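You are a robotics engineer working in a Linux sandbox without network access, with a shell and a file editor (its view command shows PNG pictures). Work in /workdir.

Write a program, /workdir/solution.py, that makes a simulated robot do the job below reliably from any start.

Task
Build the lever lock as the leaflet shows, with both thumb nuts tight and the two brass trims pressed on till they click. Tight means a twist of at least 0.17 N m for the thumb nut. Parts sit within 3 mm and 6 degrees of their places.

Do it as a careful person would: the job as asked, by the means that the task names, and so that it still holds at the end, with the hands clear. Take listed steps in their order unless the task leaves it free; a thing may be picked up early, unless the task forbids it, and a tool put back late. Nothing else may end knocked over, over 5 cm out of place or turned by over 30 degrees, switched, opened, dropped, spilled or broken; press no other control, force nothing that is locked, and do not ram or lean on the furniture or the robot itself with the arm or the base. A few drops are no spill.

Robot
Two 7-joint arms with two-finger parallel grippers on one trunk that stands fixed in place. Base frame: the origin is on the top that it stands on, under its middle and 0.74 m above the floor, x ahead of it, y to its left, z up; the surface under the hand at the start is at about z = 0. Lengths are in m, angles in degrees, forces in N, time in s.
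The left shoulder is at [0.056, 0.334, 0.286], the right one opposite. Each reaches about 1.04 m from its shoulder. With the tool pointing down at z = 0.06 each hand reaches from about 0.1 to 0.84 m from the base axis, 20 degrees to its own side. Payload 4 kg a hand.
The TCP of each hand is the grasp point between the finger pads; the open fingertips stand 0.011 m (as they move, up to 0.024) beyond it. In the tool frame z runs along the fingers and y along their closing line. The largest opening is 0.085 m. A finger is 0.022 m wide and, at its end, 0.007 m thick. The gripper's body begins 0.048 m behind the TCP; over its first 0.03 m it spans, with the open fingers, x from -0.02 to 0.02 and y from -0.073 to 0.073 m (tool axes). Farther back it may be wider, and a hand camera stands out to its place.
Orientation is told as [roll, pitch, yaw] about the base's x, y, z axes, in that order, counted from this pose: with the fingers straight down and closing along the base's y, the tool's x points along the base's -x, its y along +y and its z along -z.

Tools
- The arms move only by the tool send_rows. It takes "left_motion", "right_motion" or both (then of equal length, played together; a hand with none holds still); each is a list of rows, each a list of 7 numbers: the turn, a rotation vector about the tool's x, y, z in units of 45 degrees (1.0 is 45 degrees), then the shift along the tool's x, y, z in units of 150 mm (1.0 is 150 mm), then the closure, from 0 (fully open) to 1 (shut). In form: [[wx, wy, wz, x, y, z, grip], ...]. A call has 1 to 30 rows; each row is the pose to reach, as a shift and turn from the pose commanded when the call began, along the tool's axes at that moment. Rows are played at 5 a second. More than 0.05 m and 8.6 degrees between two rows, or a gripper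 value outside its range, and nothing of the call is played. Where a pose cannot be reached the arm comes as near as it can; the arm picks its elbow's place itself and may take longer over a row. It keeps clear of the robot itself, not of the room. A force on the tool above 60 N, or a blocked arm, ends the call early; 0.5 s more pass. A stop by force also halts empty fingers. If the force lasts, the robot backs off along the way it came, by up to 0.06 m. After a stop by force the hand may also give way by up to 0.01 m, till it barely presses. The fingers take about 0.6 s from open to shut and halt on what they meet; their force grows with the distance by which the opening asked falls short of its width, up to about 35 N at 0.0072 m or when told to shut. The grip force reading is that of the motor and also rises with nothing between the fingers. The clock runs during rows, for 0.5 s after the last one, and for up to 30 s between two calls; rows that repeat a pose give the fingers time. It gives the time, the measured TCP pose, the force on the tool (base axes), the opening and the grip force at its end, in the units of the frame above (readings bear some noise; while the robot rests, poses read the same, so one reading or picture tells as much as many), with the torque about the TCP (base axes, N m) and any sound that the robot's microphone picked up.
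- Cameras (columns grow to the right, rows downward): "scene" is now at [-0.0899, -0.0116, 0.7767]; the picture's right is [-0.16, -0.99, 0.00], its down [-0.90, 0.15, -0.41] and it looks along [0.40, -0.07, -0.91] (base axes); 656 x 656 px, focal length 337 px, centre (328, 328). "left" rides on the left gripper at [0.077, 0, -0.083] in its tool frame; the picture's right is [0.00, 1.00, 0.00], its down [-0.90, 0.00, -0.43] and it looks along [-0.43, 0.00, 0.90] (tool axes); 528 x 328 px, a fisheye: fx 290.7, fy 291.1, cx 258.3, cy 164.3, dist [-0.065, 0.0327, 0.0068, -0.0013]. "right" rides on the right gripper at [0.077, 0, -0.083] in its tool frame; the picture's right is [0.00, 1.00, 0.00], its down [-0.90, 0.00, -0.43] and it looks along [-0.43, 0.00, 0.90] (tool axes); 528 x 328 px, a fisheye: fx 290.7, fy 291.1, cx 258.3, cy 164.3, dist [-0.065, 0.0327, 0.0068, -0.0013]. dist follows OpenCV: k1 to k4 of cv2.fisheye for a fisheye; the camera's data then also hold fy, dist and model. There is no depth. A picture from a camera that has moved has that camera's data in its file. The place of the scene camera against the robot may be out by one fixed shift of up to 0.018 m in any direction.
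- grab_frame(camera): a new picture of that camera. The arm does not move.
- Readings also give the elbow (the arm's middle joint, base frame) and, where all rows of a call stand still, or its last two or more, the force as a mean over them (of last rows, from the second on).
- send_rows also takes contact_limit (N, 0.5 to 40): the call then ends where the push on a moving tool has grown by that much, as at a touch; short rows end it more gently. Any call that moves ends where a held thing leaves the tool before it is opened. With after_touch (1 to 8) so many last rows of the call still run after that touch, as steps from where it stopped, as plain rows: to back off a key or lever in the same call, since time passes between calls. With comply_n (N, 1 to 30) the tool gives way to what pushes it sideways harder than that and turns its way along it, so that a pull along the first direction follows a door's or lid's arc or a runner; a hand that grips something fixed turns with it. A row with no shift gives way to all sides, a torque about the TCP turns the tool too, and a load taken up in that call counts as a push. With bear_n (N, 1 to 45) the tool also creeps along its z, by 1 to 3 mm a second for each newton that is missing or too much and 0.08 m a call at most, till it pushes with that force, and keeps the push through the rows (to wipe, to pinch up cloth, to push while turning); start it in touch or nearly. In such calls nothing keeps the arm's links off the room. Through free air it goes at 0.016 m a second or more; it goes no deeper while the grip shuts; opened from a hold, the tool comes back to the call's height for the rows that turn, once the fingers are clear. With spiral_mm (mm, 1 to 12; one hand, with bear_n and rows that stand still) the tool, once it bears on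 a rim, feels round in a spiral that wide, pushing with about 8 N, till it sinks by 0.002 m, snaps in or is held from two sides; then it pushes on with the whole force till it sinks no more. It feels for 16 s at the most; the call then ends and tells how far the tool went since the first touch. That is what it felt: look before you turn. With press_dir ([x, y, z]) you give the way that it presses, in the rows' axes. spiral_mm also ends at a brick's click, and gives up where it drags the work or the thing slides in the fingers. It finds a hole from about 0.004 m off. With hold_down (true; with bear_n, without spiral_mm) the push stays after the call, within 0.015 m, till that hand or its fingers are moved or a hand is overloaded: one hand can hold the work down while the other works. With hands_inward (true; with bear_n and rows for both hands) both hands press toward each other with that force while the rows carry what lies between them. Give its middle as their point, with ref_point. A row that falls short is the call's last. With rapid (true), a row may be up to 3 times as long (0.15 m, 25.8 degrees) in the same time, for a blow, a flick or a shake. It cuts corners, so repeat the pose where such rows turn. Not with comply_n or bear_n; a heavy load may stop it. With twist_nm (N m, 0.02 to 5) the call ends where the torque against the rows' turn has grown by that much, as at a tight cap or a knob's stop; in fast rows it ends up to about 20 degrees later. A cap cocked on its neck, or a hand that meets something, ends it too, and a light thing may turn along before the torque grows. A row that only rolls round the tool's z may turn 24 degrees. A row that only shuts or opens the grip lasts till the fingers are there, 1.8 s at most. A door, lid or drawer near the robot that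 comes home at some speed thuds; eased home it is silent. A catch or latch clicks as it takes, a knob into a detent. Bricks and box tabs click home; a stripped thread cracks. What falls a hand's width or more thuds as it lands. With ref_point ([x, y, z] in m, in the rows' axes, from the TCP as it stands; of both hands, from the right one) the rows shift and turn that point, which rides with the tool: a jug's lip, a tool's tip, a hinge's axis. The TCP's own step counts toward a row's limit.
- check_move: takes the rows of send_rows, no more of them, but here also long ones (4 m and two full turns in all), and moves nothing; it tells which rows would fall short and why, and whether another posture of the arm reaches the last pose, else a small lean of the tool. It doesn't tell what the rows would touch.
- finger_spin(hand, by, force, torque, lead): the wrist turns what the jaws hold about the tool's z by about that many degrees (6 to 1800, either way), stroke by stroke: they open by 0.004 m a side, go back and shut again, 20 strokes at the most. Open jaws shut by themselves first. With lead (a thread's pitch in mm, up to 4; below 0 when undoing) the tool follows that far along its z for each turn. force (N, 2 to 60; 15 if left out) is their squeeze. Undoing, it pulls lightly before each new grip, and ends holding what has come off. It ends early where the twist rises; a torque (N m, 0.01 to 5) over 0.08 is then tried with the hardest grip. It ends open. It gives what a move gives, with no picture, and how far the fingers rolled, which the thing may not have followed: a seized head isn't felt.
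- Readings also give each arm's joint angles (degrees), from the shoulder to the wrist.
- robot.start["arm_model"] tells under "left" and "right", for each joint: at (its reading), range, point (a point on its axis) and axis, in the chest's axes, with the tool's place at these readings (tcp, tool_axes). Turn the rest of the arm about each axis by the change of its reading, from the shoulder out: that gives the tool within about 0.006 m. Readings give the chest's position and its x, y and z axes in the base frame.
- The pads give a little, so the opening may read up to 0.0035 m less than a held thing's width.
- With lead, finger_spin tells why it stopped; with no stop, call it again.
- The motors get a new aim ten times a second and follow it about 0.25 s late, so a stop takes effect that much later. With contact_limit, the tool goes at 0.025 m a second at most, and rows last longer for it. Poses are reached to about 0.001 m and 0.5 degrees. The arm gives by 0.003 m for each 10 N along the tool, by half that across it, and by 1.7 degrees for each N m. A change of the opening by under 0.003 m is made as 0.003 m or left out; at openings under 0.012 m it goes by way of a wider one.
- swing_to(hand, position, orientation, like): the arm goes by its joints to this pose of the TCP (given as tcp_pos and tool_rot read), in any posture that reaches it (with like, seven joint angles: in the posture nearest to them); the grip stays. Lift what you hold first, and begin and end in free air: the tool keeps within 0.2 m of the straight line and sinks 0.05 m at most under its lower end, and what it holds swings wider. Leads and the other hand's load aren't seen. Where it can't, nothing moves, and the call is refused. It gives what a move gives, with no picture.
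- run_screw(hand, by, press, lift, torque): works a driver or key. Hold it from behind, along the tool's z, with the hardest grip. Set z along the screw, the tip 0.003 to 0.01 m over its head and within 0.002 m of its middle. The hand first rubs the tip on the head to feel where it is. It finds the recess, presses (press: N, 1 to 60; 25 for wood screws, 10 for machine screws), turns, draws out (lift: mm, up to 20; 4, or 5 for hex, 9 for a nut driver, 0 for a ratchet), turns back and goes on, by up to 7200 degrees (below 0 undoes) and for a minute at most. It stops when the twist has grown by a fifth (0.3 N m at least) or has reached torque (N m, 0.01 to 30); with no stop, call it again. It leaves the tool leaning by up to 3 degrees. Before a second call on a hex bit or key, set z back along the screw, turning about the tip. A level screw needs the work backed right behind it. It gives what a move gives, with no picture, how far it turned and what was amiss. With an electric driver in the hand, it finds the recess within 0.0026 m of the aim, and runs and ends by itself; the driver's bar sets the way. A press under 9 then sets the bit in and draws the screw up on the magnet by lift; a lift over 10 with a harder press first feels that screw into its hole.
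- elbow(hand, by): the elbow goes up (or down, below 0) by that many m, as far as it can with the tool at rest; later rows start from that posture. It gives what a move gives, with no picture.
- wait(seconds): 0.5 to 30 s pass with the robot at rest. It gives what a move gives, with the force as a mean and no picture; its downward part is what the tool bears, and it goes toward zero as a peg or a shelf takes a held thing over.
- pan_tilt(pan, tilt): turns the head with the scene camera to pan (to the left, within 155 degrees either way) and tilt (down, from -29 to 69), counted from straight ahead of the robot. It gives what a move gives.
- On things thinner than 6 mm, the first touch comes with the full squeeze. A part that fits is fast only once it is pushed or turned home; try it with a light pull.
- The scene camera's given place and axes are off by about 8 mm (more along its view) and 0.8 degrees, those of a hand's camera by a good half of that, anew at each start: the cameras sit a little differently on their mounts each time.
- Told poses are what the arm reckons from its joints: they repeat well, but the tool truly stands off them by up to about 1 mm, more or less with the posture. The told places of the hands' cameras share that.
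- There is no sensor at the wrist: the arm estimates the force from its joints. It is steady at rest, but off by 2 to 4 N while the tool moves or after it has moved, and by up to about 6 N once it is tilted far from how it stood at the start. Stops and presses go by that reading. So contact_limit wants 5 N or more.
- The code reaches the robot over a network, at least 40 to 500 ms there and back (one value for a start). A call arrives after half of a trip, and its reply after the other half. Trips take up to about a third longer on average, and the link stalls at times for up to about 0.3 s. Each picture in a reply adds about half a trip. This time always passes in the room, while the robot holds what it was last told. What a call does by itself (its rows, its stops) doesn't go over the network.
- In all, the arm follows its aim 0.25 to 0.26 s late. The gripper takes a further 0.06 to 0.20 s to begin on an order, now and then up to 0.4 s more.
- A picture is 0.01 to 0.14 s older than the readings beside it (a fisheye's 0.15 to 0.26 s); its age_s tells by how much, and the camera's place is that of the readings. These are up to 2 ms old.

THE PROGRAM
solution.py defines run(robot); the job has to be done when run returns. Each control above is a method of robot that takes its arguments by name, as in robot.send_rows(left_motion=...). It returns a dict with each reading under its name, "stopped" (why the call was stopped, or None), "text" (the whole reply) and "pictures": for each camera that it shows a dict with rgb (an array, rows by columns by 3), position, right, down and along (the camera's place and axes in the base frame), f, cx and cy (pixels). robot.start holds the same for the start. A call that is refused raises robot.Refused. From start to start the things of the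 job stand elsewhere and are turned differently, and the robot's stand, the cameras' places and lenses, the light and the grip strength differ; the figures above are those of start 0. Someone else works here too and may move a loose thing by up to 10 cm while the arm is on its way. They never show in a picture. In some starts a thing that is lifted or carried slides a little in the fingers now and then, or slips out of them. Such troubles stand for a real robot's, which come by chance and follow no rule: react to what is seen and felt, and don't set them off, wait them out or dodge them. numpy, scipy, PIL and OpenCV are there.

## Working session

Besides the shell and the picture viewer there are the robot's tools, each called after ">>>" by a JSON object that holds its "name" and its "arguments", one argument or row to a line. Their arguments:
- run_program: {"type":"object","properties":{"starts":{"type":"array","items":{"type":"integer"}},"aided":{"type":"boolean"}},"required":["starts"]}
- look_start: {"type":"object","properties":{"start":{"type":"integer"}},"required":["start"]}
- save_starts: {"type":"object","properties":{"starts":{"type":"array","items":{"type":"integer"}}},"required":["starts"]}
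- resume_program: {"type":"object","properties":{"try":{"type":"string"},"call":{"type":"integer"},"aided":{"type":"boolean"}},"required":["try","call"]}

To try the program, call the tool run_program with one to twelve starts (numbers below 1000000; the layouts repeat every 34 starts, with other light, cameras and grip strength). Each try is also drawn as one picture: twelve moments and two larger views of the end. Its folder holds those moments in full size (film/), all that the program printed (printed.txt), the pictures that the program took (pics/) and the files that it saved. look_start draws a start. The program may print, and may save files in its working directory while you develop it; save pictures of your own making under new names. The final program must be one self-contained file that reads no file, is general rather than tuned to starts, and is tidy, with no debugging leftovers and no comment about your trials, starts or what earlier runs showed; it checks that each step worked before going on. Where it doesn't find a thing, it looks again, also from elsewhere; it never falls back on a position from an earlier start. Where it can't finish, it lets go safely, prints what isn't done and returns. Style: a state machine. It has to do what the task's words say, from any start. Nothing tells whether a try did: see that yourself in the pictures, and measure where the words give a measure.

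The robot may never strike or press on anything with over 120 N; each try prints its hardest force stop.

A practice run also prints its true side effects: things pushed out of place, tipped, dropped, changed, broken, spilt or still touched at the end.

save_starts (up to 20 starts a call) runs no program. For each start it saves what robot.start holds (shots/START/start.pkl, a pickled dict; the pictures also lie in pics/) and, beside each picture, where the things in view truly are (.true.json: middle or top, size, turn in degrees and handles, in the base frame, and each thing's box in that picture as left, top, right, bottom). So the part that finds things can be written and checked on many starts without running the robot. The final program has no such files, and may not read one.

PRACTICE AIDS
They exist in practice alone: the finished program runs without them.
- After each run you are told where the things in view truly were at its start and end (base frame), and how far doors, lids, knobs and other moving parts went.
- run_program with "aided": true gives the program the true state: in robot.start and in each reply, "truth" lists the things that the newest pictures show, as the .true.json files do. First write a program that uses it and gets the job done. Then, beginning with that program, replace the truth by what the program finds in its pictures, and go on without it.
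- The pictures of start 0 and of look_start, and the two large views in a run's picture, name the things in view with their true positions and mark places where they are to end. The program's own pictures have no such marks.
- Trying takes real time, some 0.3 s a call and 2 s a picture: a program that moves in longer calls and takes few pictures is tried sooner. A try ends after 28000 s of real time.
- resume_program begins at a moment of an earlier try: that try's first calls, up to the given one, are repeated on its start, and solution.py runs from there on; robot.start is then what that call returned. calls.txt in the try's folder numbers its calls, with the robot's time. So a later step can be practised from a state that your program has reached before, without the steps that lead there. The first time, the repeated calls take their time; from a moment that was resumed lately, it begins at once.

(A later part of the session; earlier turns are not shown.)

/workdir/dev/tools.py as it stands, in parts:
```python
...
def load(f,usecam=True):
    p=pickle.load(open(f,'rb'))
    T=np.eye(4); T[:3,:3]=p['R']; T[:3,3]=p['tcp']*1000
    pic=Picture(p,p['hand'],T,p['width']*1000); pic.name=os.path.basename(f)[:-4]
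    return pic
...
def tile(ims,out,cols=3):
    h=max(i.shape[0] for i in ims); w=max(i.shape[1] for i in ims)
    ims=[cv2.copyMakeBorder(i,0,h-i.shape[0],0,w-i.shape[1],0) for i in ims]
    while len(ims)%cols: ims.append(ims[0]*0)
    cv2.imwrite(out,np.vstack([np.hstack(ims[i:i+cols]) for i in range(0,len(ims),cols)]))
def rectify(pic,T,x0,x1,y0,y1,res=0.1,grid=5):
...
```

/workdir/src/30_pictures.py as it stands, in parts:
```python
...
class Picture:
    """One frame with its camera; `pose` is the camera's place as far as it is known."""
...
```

>>> {"name": "run_program", "arguments": {
  "starts": [0,21],
  "aided": true
}}

```text
start 0: the program ran to its end; ended at 100 s after 113 calls; force stops 0; side effects: none; picture: runs/006_start0/film.png
truly, at the start (base frame, m): latch bolt middle [0.24, 0.137, 0.009], turned 92.0 degrees; latch spring middle [0.387, -0.128, 0.007], turned -140.0 degrees; latch follower middle [0.075, 0.079, 0.011], turned 70.0 degrees; snib slide middle [0.507, 0.227, 0.01], turned -31.0 degrees; dead bolt middle [0.188, 0.255, 0.012], turned 172.0 degrees; red lever plate middle [0.481, -0.111, 0.018], turned -90.0 degrees; blue lever plate middle [0.425, -0.205, 0.018], turned -90.0 degrees; yellow lever plate middle [0.481, -0.017, 0.018], turned -90.0 degrees; green lever plate middle [0.425, -0.017, 0.018], turned -90.0 degrees; purple lever plate middle [0.425, -0.111, 0.018], turned -90.0 degrees; key barrel middle [0.16, -0.083, 0.011], turned 5.0 degrees; spacer sleeve middle [0.316, -0.475, 0.013], turned 48.0 degrees; spacer sleeve middle [0.217, -0.212, 0.013], turned 175.0 degrees; clear lock plate middle [0.224, -0.339, 0.009], turned 146.0 degrees; spindle knob middle [0.507, -0.376, 0.012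], turned 145.0 degrees; lever key middle [0.452, -0.298, 0.044], turned -94.0 degrees
truly, at the end (base frame, m): latch bolt middle [0.24, 0.137, 0.009], turned 92.0 degrees; latch spring middle [0.387, -0.128, 0.007], turned -140.0 degrees; latch follower middle [0.075, 0.079, 0.011], turned 70.0 degrees; snib slide middle [0.507, 0.227, 0.01], turned -31.0 degrees; dead bolt middle [0.188, 0.255, 0.012], turned 172.0 degrees; red lever plate middle [0.481, -0.111, 0.018], turned -90.0 degrees; blue lever plate middle [0.425, -0.205, 0.018], turned -90.0 degrees; yellow lever plate middle [0.481, -0.017, 0.018], turned -90.0 degrees; green lever plate middle [0.425, -0.017, 0.018], turned -90.0 degrees; purple lever plate middle [0.425, -0.111, 0.018], turned -90.0 degrees; key barrel middle [0.16, -0.083, 0.011], turned 5.0 degrees; spacer sleeve middle [0.316, -0.475, 0.013], turned 48.0 degrees; spacer sleeve middle [0.217, -0.212, 0.013], turned 175.0 degrees; clear lock plate middle [0.224, -0.339, 0.009], turned 146.0 degrees; spindle knob middle [0.507, -0.376, 0.012], turned 145.0 degrees; lever key middle [0.452, -0.298, 0.044], turned -94.0 degrees
361, 0.5769, 0.618]
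right_tcp_pos: [0.3898, -0.4199, 0.0237]
right_tool_rot: [0.2, -0.1, -89.8]
right_ft_force: [0.1, 0.0, 0.6]
right_wrist_torque: [-0.02, -0.04, -0.05]
right_width: 0.0
right_gripper_force: 28.3
right_joint angles: [-23.7, 35.6, -11.2, 126.2, 20.0, 19.6, 85.7]
right_elbow: [0.2808, -0.4328, 0.629]
right joints allow a turn about the tool's z of: [350.0, -140.0]
chest position: [0.0, -0.0001, 0.2858]
chest axes: [[1.0, 0.0, 0.0], [0.0, 1.0, 0.0], [0.0, 0.0, 1.0]]
head pan, tilt: [-9.4, 66.0]
hardest press of base, trunk or arm so far: 70 N
stops so far: 1
stopped in row 7 (right hand): the force on the tool changed by as much as was asked; the commanded pose now lies on the row's line, as far along as the tool got
push right [ 389.8 -419.9   23.7] [0.2, -0.1, -89.8] F [-0.5, 0.1, 2.9] w 0.0 J [-23.7, 35.6, -11.2, 126.2, 20.0, 19.6, 85.7] E [0.281, -0.4332, 0.6278] t 86.5
push right [ 389.8 -419.9   23.7] [0.2, -0.1, -89.8] F [-1.0, 0.2, 5.3] w 0.0 J [-23.7, 35.6, -11.3, 126.2, 20.0, 19.6, 85.7] E [0.281, -0.4332, 0.6278] t 87.7
push right [ 389.8 -419.9   23.7] [0.2, -0.1, -89.8] F [-1.4, 0.2, 7.9] w 0.0 J [-23.7, 35.7, -11.3, 126.2, 20.1, 19.6, 85.7] E [0.281, -0.4332, 0.6278] t 88.9
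push right [ 389.8 -419.9   23.7] [0.2, -0.1, -89.8] F [-1.9, 0.3, 10.5] w 0.0 J [-23.7, 35.7, -11.3, 126.2, 20.1, 19.6, 85.7] E [0.281, -0.4332, 0.6278] t 90.1
back right [ 389.8 -419.9   23.7] [0.2, -0.1, -89.8] F [-1.5, 0.3, 8.0] w 0.0 J [-23.7, 35.7, -11.3, 126.2, 20.1, 19.6, 85.7] E [0.281, -0.4332, 0.6278] t 91.3
back right [ 389.8 -419.9   23.7] [0.2, -0.1, -89.8] F [-1.1, 0.2, 5.4] w 0.0 J [-23.7, 35.7, -11.3, 126.2, 20.1, 19.6, 85.7] E [0.281, -0.4332, 0.6278] t 92.5
back right [ 389.8 -419.9   23.7] [0.2, -0.1, -89.8] F [-0.5, 0.2, 3.3] w 0.0 J [-23.7, 35.6, -11.3, 126.2, 20.1, 19.6, 85.7] E [0.281, -0.4332, 0.6278] t 93.7
back right [ 389.8 -419.9   23.7] [0.2, -0.1, -89.8] F [-0.3, 0.1, 0.3] w 0.0 J [-23.7, 35.6, -11.3, 126.2, 20.1, 19.6, 85.7] E [0.281, -0.433, 0.6291] t 94.9
back right [ 389.7 -419.8   24.8] [0.2, -0.1, -89.8] F [0.0, -0.7, 0.2] w 0.0 J [-23.8, 35.5, -11.4, 126.2, 20.0, 19.8, 85.7] E [0.28, -0.4329, 0.629] t 96.1
back right [ 389.9 -419.8   25.7] [0.2, -0.1, -89.8] F [0.1, -0.3, 0.1] w 0.0 J [-23.9, 35.3, -11.5, 126.1, 20.0, 20.0, 85.8] E [0.2791, -0.4331, 0.6299] t 97.3
back right [ 390.  -419.9   26.7] [0.2, -0.1, -89.8] F [-0.2, -0.4, -0.5] w 0.0 J [-23.9, 35.2, -11.6, 126.1, 19.9, 20.1, 85.8] E [0.278, -0.4331, 0.63] t 98.6

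start 21: the program ran to its end; ended at 55 s after 56 calls; force stops 0; side effects: none; picture: runs/006_start21/film.png
truly, at the start (base frame, m): latch bolt middle [0.323, 0.568, 0.009], turned 89.0 degrees; latch spring middle [0.498, 0.607, 0.007], turned -41.0 degrees; latch follower middle [0.23, 0.768, 0.011], turned 5.0 degrees; snib slide middle [0.172, 0.645, 0.01], turned 10.0 degrees; dead bolt middle [-0.001, 0.578, 0.012], turned 156.0 degrees; red lever plate middle [0.484, 0.38, 0.018], turned -91.0 degrees; blue lever plate middle [0.426, 0.287, 0.018], turned -91.0 degrees; yellow lever plate middle [0.486, 0.474, 0.018], turned -91.0 degrees; green lever plate middle [0.43, 0.475, 0.018], turned -91.0 degrees; purple lever plate middle [0.428, 0.381, 0.018], turned -91.0 degrees; key barrel middle [0.383, 0.66, 0.011], turned 60.0 degrees; spacer sleeve middle [0.19, 0.336, 0.013], turned -78.0 degrees; spacer sleeve middle [0.114, 0.198, 0.013], turned -91.0 degrees; clear lock plate middle [0.29, 0.179, 0.009], turned -86.0 degrees; spindle knob middle [0.58, 0.123, 0.034], turned -93.0 degrees; lever key middle [0.463, 0.175, 0.044], turned -87.0 degrees
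truly, at the end (base frame, m): latch bolt middle [0.323, 0.568, 0.009], turned 89.0 degrees; latch spring middle [0.498, 0.607, 0.007], turned -41.0 degrees; latch follower middle [0.23, 0.768, 0.011], turned 5.0 degrees; snib slide middle [0.172, 0.645, 0.01], turned 10.0 degrees; dead bolt middle [-0.001, 0.578, 0.012], turned 156.0 degrees; red lever plate middle [0.484, 0.38, 0.018], turned -91.0 degrees; blue lever plate middle [0.426, 0.287, 0.018], turned -91.0 degrees; yellow lever plate middle [0.486, 0.474, 0.018], turned -91.0 degrees; green lever plate middle [0.43, 0.475, 0.018], turned -91.0 degrees; purple lever plate middle [0.428, 0.381, 0.018], turned -91.0 degrees; key barrel middle [0.383, 0.66, 0.011], turned 60.0 degrees; spacer sleeve middle [0.19, 0.336, 0.013], turned -78.0 degrees; spacer sleeve middle [0.114, 0.198, 0.013], turned -91.0 degrees; clear lock plate middle [0.29, 0.179, 0.009], turned -86.0 degrees; spindle knob middle [0.58, 0.123, 0.034], turned -93.0 degrees; lever key middle [0.463, 0.175, 0.044], turned -87.0 degrees
K right hand would fall short: row 1 (row 1: the arm would meet the other arm; short by 0.407 m and 1.0 degrees; no clear posture reaches the last pose from here; it does with the tool turned by [30.0, 0.0, 0.0] degrees about the base axes)
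(380, 0) right [345.8  20.1 288. ] [0.1, 0.2, -90.7] F [0.4, 0.7, 0.2] w 0.0853 J [63.0, 20.8, 18.0, 85.1, -6.6, 75.0, 44.9] E [0.133, -0.1979, 0.6789] t 44.5
CHECK right hand would fall short: row 1 (row 1: the arm would meet the other arm; short by 0.407 m and 8.0 degrees; no clear posture reaches the last pose from here; it does with the tool turned by [15.0, 0.0, 0.0] degrees about the base axes)
(380, 8) right [345.8  20.1 288. ] [0.1, 0.2, -90.7] F [0.4, 0.6, 0.1] w 0.0853 J [63.0, 20.8, 18.0, 85.1, -6.6, 75.0, 44.9] E [0.133, -0.1979, 0.6789] t 46.1
CHECK right hand would fall short: row 1 (row 1: the arm would meet the other arm; short by 0.434 m and 8.0 degrees; no clear posture reaches the last pose from here; it does with the tool turned by [15.0, 0.0, 0.0] degrees about the base axes)
(410, 8) right [345.8  20.1 288. ] [0.1, 0.2, -90.7] F [0.5, 0.6, 0.2] w 0.0853 J [63.0, 20.8, 18.0, 85.1, -6.6, 75.0, 44.9] E [0.133, -0.1979, 0.6789] t 47.8
CHECK right hand would fall short: row 1 (row 1: the arm would meet the other arm; short by 0.434 m and 15.0 degrees; no clear posture reaches the last pose from here; it does with the tool turned by [11.0, 10.0, 3.0] degrees about the base axes)
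(410, 15) right [345.8  20.1 288. ] [0.1, 0.2, -90.7] F [0.4, 0.7, 0.2] w 0.0853 J [63.0, 20.8, 18.0, 85.1, -6.6, 75.0, 44.9] E [0.133, -0.1979, 0.6789] t 49.4
CHECK right hand would fall short: row 1 (row 1: the arm would meet the other arm; short by 0.461 m and 14.0 degrees; no clear posture reaches the last pose from here; it does with the tool turned by [15.0, 0.0, 0.0] degrees about the base axes)
(440, 15) right [345.8  20.1 288. ] [0.1, 0.2, -90.7] F [0.5, 0.6, 0.3] w 0.0853 J [63.0, 20.8, 18.0, 85.1, -6.6, 75.0, 44.9] E [0.133, -0.1979, 0.6789] t 51.0
CHECK right hand would fall short: row 1 (row 1: the arm would meet the other arm; short by 0.479 m and 22.0 degrees; another posture of the arm reaches the last pose)
(460, 22) right [345.8  20.1 288. ] [0.1, 0.2, -90.7] F [0.5, 0.6, 0.1] w 0.0853 J [63.0, 20.8, 18.0, 85.1, -6.6, 75.0, 44.9] E [0.133, -0.1979, 0.6789] t 52.6
 right [345.8  20.1 288. ] [0.1, 0.2, -90.7] F [0.4, 0.7, 0.2] w 0.0853 J [63.0, 20.8, 18.0, 85.1, -6.6, 75.0, 44.9] E [0.133, -0.1979, 0.6789] t 54.4
```

```bash
cd /workdir && cut -c1-330 runs/006_start0/printed.txt | head -60; echo; cut -c1-330 runs/006_start21/printed.txt | head -48
```

```text
 right [ 329.6 -120.   199.6] [0.2, -0.3, -89.8] F [-1.6, 0.0, 0.1] w 0.0852 J [23.3, 13.3, -17.6, 113.9, 5.4, 53.5, 46.4] E [0.1499, -0.2979, 0.6959] t 3.0
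STOPPED stopped in row 2 (left hand): the arm was blocked (upper arm on something outside); the commanded pose is now the measured one
 left [332.8  29.  219.3] [-174.7, 76.2, -85.1] F [1.1, 7.0, 4.7] w 0.0852 J [-52.6, 117.0, -74.9, 131.4, -4.3, 11.8, 123.6] E [0.2809, 0.6359, 0.0999] t 9.4
0 right [ 329.8 -120.1  199.7] [0.2, -0.2, -89.7] F [-1.1, -0.4, -0.2] w 0.0852 J [23.2, 13.3, -17.7, 113.8, 5.4, 53.6, 46.6] E [0.1499, -0.2979, 0.6959] t 10.8
0.5 right [ 330.5 -119.9  200.5] [-0.2, 0.4, -90.1] F [-0.6, -0.8, -0.1] w 0.0428 J [22.5, 13.3, -17.7, 113.8, 4.5, 53.6, 47.5] E [0.15, -0.2991, 0.696] t 12.8
0.8 right [ 329.6 -120.1  199.5] [-0.3, -0.1, -90.1] F [-0.4, -0.5, -0.2] w 0.0168 J [23.0, 13.5, -17.7, 113.6, 5.0, 53.8, 46.8] E [0.151, -0.2979, 0.695] t 14.4
0 right [ 330.1 -159.9  200. ] [0.0, 0.2, -180.0] F [-0.8, -0.8, 0.3] w 0.0852 J [29.5, 9.5, -2.9, 118.0, 0.7, 52.3, -32.8] E [0.1229, -0.3009, 0.7011] t 18.2
0.5 right [ 330.1 -159.9  199.9] [0.0, 0.2, -179.9] F [-0.8, -0.8, 0.2] w 0.0428 J [29.5, 9.5, -2.9, 118.1, 0.7, 52.3, -32.8] E [0.1229, -0.3009, 0.7011] t 19.8
0.8 right [ 330.1 -159.9  199.9] [0.0, 0.2, -179.9] F [-0.7, -0.9, 0.4] w 0.0168 J [29.5, 9.5, -2.9, 118.0, 0.7, 52.3, -32.8] E [0.1229, -0.3009, 0.7011] t 21.4
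0 right [ 330.  -160.1  200.4] [0.4, 0.2, 89.7] F [0.1, -1.1, -0.1] w 0.0852 J [39.2, 9.6, 8.4, 117.8, -1.8, 53.1, -120.1] E [0.1182, -0.2889, 0.701] t 25.1
0.5 right [ 329.5 -160.   200.1] [-0.1, -0.1, 90.1] F [-0.2, -0.8, 0.0] w 0.0424 J [39.3, 9.2, 8.3, 118.4, -1.7, 52.4, -119.9] E [0.116, -0.2909, 0.7011] t 26.7
0.8 right [ 330.3 -160.2  199.9] [-0.1, -0.1, 90.1] F [-0.5, -1.1, -0.1] w 0.0172 J [39.2, 9.3, 8.4, 118.3, -1.7, 52.4, -119.7] E [0.1169, -0.291, 0.701] t 28.3
 right [ 299.7 -129.5  110.6] [-0.2, -0.3, -90.0] F [-0.2, -0.7, -0.3] w 0.0852 J [18.1, 22.4, -27.7, 126.2, 17.9, 35.5, 31.2] E [0.211, -0.287, 0.6759] t 38.9
(0.3, 0, 0) right [ 300.1 -129.8  110.2] [-0.2, -0.3, -90.2] F [-0.2, -0.6, -0.3] w 0.0852 J [18.0, 22.4, -27.6, 126.2, 17.9, 35.4, 31.1] E [0.2121, -0.2871, 0.6761] t 39.7
(0.3, 0, 0) right [ 300.1 -129.8  110.3] [-0.2, -0.3, -90.2] F [-0.3, -0.5, -0.5] w 0.0852 J [18.0, 22.4, -27.6, 126.2, 17.9, 35.4, 31.1] E [0.2121, -0.2871, 0.6761] t 40.7
(-0.3, 0, 0) right [ 300.1 -129.8  110.3] [-0.2, -0.3, -90.2] F [-0.3, -0.6, -0.5] w 0.0852 J [18.0, 22.4, -27.6, 126.2, 17.9, 35.4, 31.1] E [0.2121, -0.2871, 0.6761] t 41.6
(-1, 0, 0) right [ 300.2 -131.1  110.1] [-0.2, -0.3, -90.2] F [-0.1, -0.3, -0.6] w 0.0852 J [17.9, 22.3, -27.6, 126.3, 17.9, 35.3, 31.2] E [0.2119, -0.2881, 0.676] t 42.6
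(0, 0.3, 0) right [ 300.2 -130.9  110.2] [-0.2, -0.3, -90.2] F [0.0, -0.2, -0.5] w 0.0852 J [17.9, 22.3, -27.6, 126.3, 17.9, 35.3, 31.2] E [0.2112, -0.287, 0.6761] t 43.6
(0, 0.3, 0) right [ 301. -131.  110.] [-0.2, -0.3, -90.3] F [-0.4, -0.4, -0.4] w 0.0852 J [17.8, 22.4, -27.6, 126.2, 17.9, 35.4, 31.4] E [0.2119, -0.2879, 0.6761] t 44.5
(0, -0.3, 0) right [ 300.9 -130.9  110. ] [-0.2, -0.3, -90.2] F [-0.4, -0.3, -0.4] w 0.0852 J [17.8, 22.4, -27.6, 126.2, 17.9, 35.4, 31.4] E [0.2119, -0.2879, 0.6761] t 45.5
(0, -1, 0) right [ 299.9 -130.7  110.1] [-0.2, -0.3, -90.2] F [-0.3, -0.4, -0.3] w 0.0852 J [17.9, 22.3, -27.6, 126.3, 17.9, 35.3, 31.2] E [0.2109, -0.2871, 0.6761] t 46.5
(0, 0, 0.5) right [ 299.2 -130.6  110.1] [-0.2, -0.3, -90.2] F [-0.1, -0.1, -0.4] w 0.0852 J [18.0, 22.3, -27.6, 126.4, 17.9, 35.3, 31.1] E [0.2109, -0.2871, 0.6761] t 47.5
(0, 0, -0.5) right [ 299.1 -130.7  110.1] [-0.2, -0.3, -90.2] F [0.0, -0.3, -0.4] w 0.0852 J [18.0, 22.3, -27.6, 126.4, 17.9, 35.3, 31.1] E [0.2109, -0.2871, 0.6761] t 48.5
(0, 0, 0) right [ 299.1 -130.6  110.1] [-0.2, -0.3, -90.2] F [0.0, -0.2, -0.3] w 0.0852 J [18.0, 22.3, -27.6, 126.4, 17.9, 35.3, 31.1] E [0.2109, -0.2871, 0.6761] t 49.4
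(0, 0, 20) right [ 299.2 -130.7   89.7] [-0.2, -0.3, -90.2] F [0.0, -0.6, -0.4] w 0.0852 J [20.1, 25.1, -25.3, 127.8, 20.7, 31.3, 28.6] E [0.2269, -0.2751, 0.6682] t 50.6
(0, 0, -20) right [ 298.9 -130.8  110.2] [-0.1, -0.3, -90.2] F [-0.5, -1.2, -0.8] w 0.0852 J [17.9, 22.2, -27.7, 126.6, 18.0, 35.2, 31.0] E [0.211, -0.2879, 0.6771] t 51.6
(0, 0, 0) right [ 299.  -130.8  110.1] [-0.2, -0.3, -90.2] F [-0.5, -1.2, -0.6] w 0.0852 J [17.9, 22.3, -27.7, 126.5, 17.9, 35.3, 31.1] E [0.211, -0.2882, 0.6758] t 52.5
(0.3, 0, 0) right [ 299.  -130.8  110.1] [-0.2, -0.3, -90.2] F [-0.5, -1.1, -0.5] w 0.0852 J [17.9, 22.3, -27.7, 126.5, 17.9, 35.3, 31.1] E [0.211, -0.2882, 0.6758] t 53.5
(-0.3, 0, 0) right [ 299.  -130.8  110. ] [-0.2, -0.3, -90.2] F [-0.6, -1.3, -0.6] w 0.0852 J [17.9, 22.3, -27.7, 126.5, 17.9, 35.3, 31.1] E [0.211, -0.2882, 0.6758] t 54.5
(0, 0.3, 0) right [ 299.2 -131.1  110. ] [-0.1, 0.2, -90.2] F [-0.6, -1.1, -0.4] w 0.0852 J [17.3, 22.2, -27.9, 126.8, 17.7, 34.7, 31.6] E [0.2109, -0.2889, 0.6769] t 55.5
(0, -0.3, 0) right [ 299.5 -130.7  110.2] [-0.1, -0.3, -90.2] F [-0.7, -0.9, 0.1] w 0.0852 J [17.9, 22.3, -27.6, 126.4, 18.0, 35.3, 31.1] E [0.211, -0.288, 0.6761] t 56.5
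(0, 0, 0.3) right [ 299.3 -130.9  110.1] [-0.2, -0.3, -90.2] F [-0.7, -1.0, 0.1] w 0.0852 J [17.9, 22.3, -27.7, 126.4, 18.0, 35.3, 31.1] E [0.211, -0.288, 0.6761] t 57.5
(0, 0, -0.3) right [ 299.4 -130.9  110.1] [-0.2, -0.3, -90.2] F [-0.8, -0.9, 0.1] w 0.0852 J [17.9, 22.3, -27.7, 126.4, 18.0, 35.3, 31.1] E [0.211, -0.288, 0.6761] t 58.5
0.1 0.0772 0.1 59.7
0.2 0.068 0.1 61.1
0.3 0.06 0.0 62.3
0.4 0.0512 0.0 63.5
0.5 0.042 0.0 64.7
0.6 0.034 0.1 65.9
0.7 0.0252 0.0 67.1
0.8 0.0172 0.0 68.2
0.85 0.0132 0.1 69.4
0.9 0.0084 0.1 70.6
0.95 0.0052 0.1 72.2
1 0.0 26.6 73.4
0.95 0.004 0.1 74.8
0.9 0.008 0.1 75.9
0.8 0.0168 0.0 77.1
0.7 0.026 0.1 78.3
 right [ 390.3 -419.6   33.6] [0.1, -0.1, -89.8] F [-0.7, -0.1, -0.4] w 0.0 J [-24.5, 34.2, -12.4, 125.8, 19.3, 21.6, 86.4] E [0.272, -0.433, 0.6339] t 83.2
STOPPED stopped in row 7 (right hand): the force on the tool changed by as much as was asked; the commanded pose now lies on the row's line, as far along as the tool got
time_s: 85.3
left_tcp_pos: [0.3307, 0.3301, 0.3285]
left_tool_rot: [-0.3, 0.3, -0.2]
left_ft_force: [0.6, -0.5, 0.7]
left_wrist_torque: [0.04, 0.13, 0.05]
left_width: 0.0852
left_gripper_force: 0.1
left_joint angles: [-69.6, 38.6, -115.9, 105.6, 33.7, 92.9, 129.9]
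left_elbow: [0.1361, 0.5769, 0.618]

 left [420.9 623.  296.6] [0.0, 0.0, -0.1] F [0.0, 0.0, 0.0] w 0.0853 J [-28.7, 22.2, 15.9, 81.1, -6.1, 77.6, -135.2] E [0.198, 0.4119, 0.6751] t 0.0
elbow left [420.6 623.4 296.6] [0.0, 0.0, -0.1] F [-0.3, -0.3, -0.2] w 0.0853 J [-28.7, 22.2, 15.9, 81.1, -6.1, 77.6, -135.1] E [0.198, 0.4119, 0.6751] t 1.1
time_s: 1.1
left_tcp_pos: [0.4206, 0.6234, 0.2966]
left_tool_rot: [0.0, 0.0, -0.1]
left_ft_force: [-0.3, -0.3, -0.2]
left_wrist_torque: [0.09, -0.06, 0.02]
left_width: 0.0853
left_gripper_force: 0.0
left_joint angles: [-28.7, 22.2, 15.9, 81.1, -6.1, 77.6, -135.1]
left_elbow: [0.198, 0.4119, 0.6751]
left hand out of reach, approached as far as the arm can: row 1
right_tcp_pos: [0.3729, 0.051, 0.2865]
right_tool_rot: [0.0, 0.0, -0.1]
right_ft_force: [0.0, 0.0, 0.0]
right_wrist_torque: [0.0, 0.0, -0.01]
right_width: 0.0853
right_gripper_force: 0.1
right_joint angles: [51.2, 26.2, 1.2, 76.2, -0.6, 77.6, 129.9]
right_elbow: [0.181, -0.1891, 0.6629]
chest position: [-0.0002, -0.0001, 0.2857]
chest axes: [[1.0, 0.0, 0.0], [0.0, 1.0, 0.0], [0.0, 0.0, 1.0]]
head pan, tilt: [33.6, 57.7]
 left [379.8 399.8 300.1] [0.1, -0.1, 60.1] F [0.2, 1.6, -0.7] w 0.0853 J [52.6, 40.7, 112.7, 105.6, -36.9, 92.1, -175.4] E [0.2411, 0.117, 0.6009] t 5.4
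 left [380.3 399.1 300.3] [0.1, -0.1, 66.4] F [-1.4, 0.1, -1.2] w 0.0853 J [49.2, 46.6, 117.2, 105.4, -40.6, 97.8, -175.5] E [0.2741, 0.1051, 0.5709] t 7.5
 left [380.3 399.2 300.2] [0.1, -0.1, 66.4] F [-1.4, 0.1, -1.2] w 0.0853 J [49.1, 46.6, 117.2, 105.4, -40.6, 97.8, -175.5] E [0.2741, 0.1051, 0.5709] t 8.6
 left [380.3 399.2 300.2] [0.1, -0.1, 66.4] F [-1.4, 0.1, -1.2] w 0.0853 J [49.1, 46.6, 117.2, 105.4, -40.6, 97.8, -175.5] E [0.2741, 0.1051, 0.5709] t 9.8
CHECK 0.28344058990478516 {'stopped': None, 'text': 'left hand would fall short: row 1 (row 1: the arm would meet the other arm; short by 0.204 m and 118.0 degrees; another posture of the arm reaches the last pose)', 'left hand would fall short': 'row 1 (row 1: the arm would meet the other arm; short by 0.204 m and 118.0 degrees
(310, 0) left [380.3 399.2 300.2] [0.1, -0.1, 66.4] F [-1.3, 0.1, -1.3] w 0.0853 J [49.1, 46.6, 117.2, 105.4, -40.6, 97.8, -175.5] E [0.2741, 0.1051, 0.5709] t 11.5
    ['time_s: 11.5', 'left_tcp_pos: [0.3803, 0.3992, 0.3002]']
CHECK 0.46091604232788086 {'stopped': None, 'text': 'left hand would fall short: row 1 (row 1: the arm would meet the other arm; short by 0.211 m and 118.0 degrees; another posture of the arm reaches the last pose)', 'left hand would fall short': 'row 1 (row 1: the arm would meet the other arm; short by 0.211 m and 118.0 degrees
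(290, 0) left [380.3 399.2 300.2] [0.1, -0.1, 66.4] F [-1.3, 0.1, -1.1] w 0.0853 J [49.1, 46.6, 117.2, 105.4, -40.6, 97.8, -175.5] E [0.2741, 0.1051, 0.5709] t 13.0
    ['time_s: 13.0', 'left_tcp_pos: [0.3803, 0.3992, 0.3002]']
CHECK 0.29591894149780273 {'stopped': None, 'text': 'left hand would fall short: row 1 (row 1: the arm would meet the other arm; short by 0.216 m and 118.0 degrees; another posture of the arm reaches the last pose)', 'left hand would fall short': 'row 1 (row 1: the arm would meet the other arm; short by 0.216 m and 118.0 degrees
(280, 0) left [380.3 399.2 300.2] [0.1, -0.1, 66.4] F [-1.3, 0.1, -1.1] w 0.0853 J [49.1, 46.6, 117.2, 105.4, -40.6, 97.8, -175.5] E [0.2741, 0.1051, 0.5709] t 14.6
    ['time_s: 14.6', 'left_tcp_pos: [0.3803, 0.3992, 0.3002]']
CHECK 0.2822444438934326 {'stopped': None, 'text': 'left hand would fall short: row 1 (row 1: the arm would meet the other arm; short by 0.221 m and 118.0 degrees; another posture of the arm reaches the last pose)', 'left hand would fall short': 'row 1 (row 1: the arm would meet the other arm; short by 0.221 m and 118.0 degrees;
(270, 0) left [380.3 399.2 300.2] [0.1, -0.1, 66.4] F [-1.4, 0.1, -1.3] w 0.0853 J [49.1, 46.6, 117.2, 105.4, -40.6, 97.8, -175.5] E [0.2741, 0.1051, 0.5709] t 16.1
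    ['time_s: 16.1', 'left_tcp_pos: [0.3803, 0.3992, 0.3002]']
CHECK 0.3069918155670166 {'stopped': None, 'text': 'left hand would fall short: row 1 (row 1: the arm would meet the other arm; short by 0.226 m and 118.0 degrees; another posture of the arm reaches the last pose)', 'left hand would fall short': 'row 1 (row 1: the arm would meet the other arm; short by 0.226 m and 118.0 degrees;
(260, 0) left [380.3 399.2 300.2] [0.1, -0.1, 66.4] F [-1.4, 0.0, -1.2] w 0.0853 J [49.1, 46.6, 117.2, 105.4, -40.6, 97.8, -175.5] E [0.2741, 0.1051, 0.5709] t 17.7
    ['time_s: 17.7', 'left_tcp_pos: [0.3803, 0.3992, 0.3002]']
CHECK 0.286496639251709 {'stopped': None, 'text': 'left hand would fall short: row 1 (row 1: the arm would meet the other arm; short by 0.226 m and 118.0 degrees; another posture of the arm reaches the last pose)', 'left hand would fall short': 'row 1 (row 1: the arm would meet the other arm; short by 0.226 m and 118.0 degrees; 
(260, 8) left [380.3 399.2 300.2] [0.1, -0.1, 66.4] F [-1.4, 0.0, -1.3] w 0.0853 J [49.1, 46.6, 117.2, 105.4, -40.6, 97.8, -175.5] E [0.2741, 0.1051, 0.5709] t 19.2
    ['time_s: 19.2', 'left_tcp_pos: [0.3803, 0.3992, 0.3002]']
CHECK 0.31088733673095703 {'stopped': None, 'text': 'left hand would fall short: row 1 (row 1: the arm would meet the other arm; short by 0.237 m and 118.0 degrees; another posture of the arm reaches the last pose)', 'left hand would fall short': 'row 1 (row 1: the arm would meet the other arm; short by 0.237 m and 118.0 degrees
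(240, 8) left [380.3 399.2 300.2] [0.1, -0.1, 66.4] F [-1.4, 0.0, -1.2] w 0.0853 J [49.1, 46.6, 117.2, 105.4, -40.6, 97.8, -175.5] E [0.2741, 0.1051, 0.5709] t 20.8
    ['time_s: 20.8', 'left_tcp_pos: [0.3803, 0.3992, 0.3002]']
```

View /workdir/runs/006_start21/film.png

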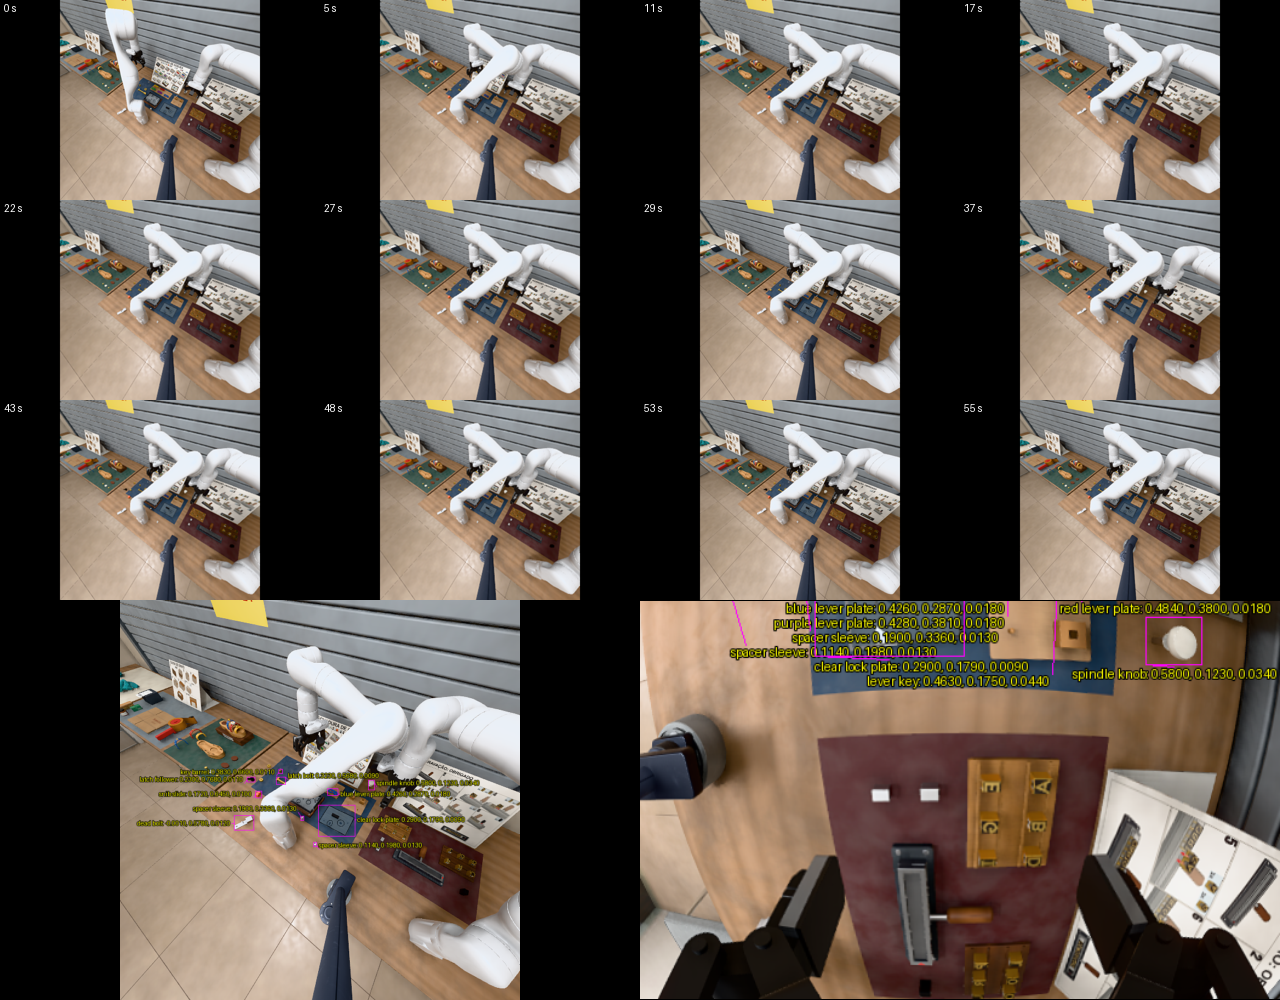

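```bash
cd /workdir
cat > /tmp/t.py <<'E'
exec(open('/workdir/dev/tools.py').read())
C=pickle.load(open('/workdir/dev/cases.pkl','rb'))
ims=[]
for s in (0,1,4,9,12,13,21,2,33,30,8,20):
    st=pickle.load(open(f'/workdir/shots/{s}/start.pkl','rb'))
    pic=Picture(st['pictures']['scene'],'scene'); pic.name=str(s)
    im=rectify(pic,C[s],-750,750,-500,600,2.5,0)
    for v in (-200,0,200,400): cv2.line(im,(0,int((600-v)/2.5)),(600,int((600-v)/2.5)),(0,255,0),1)
    for u in (-600,-400,-200,0,200,400,600): cv2.line(im,(int((u+750)/2.5),0),(int((u+750)/2.5),8),(0,255,0),2)
    ims.append(im)
tile(ims,'/workdir/v/a.png',3)
ims=[]
for n in ('side90_0','side90_5','side90_8','side180_0','side270_5','side180_8'):
    p=load(f'/workdir/runs/006_start0/{n}.pkl'); im=(255*(p.rgb[::-1,::-1,::-1]/255)**.5).astype(np.uint8); ims.append(cv2.resize(im,None,fx=1.7,fy=1.7,interpolation=cv2.INTER_CUBIC))
tile(ims,'/workdir/v/b.png',2)
E
python /tmp/t.py
```

```text
(no output)
```

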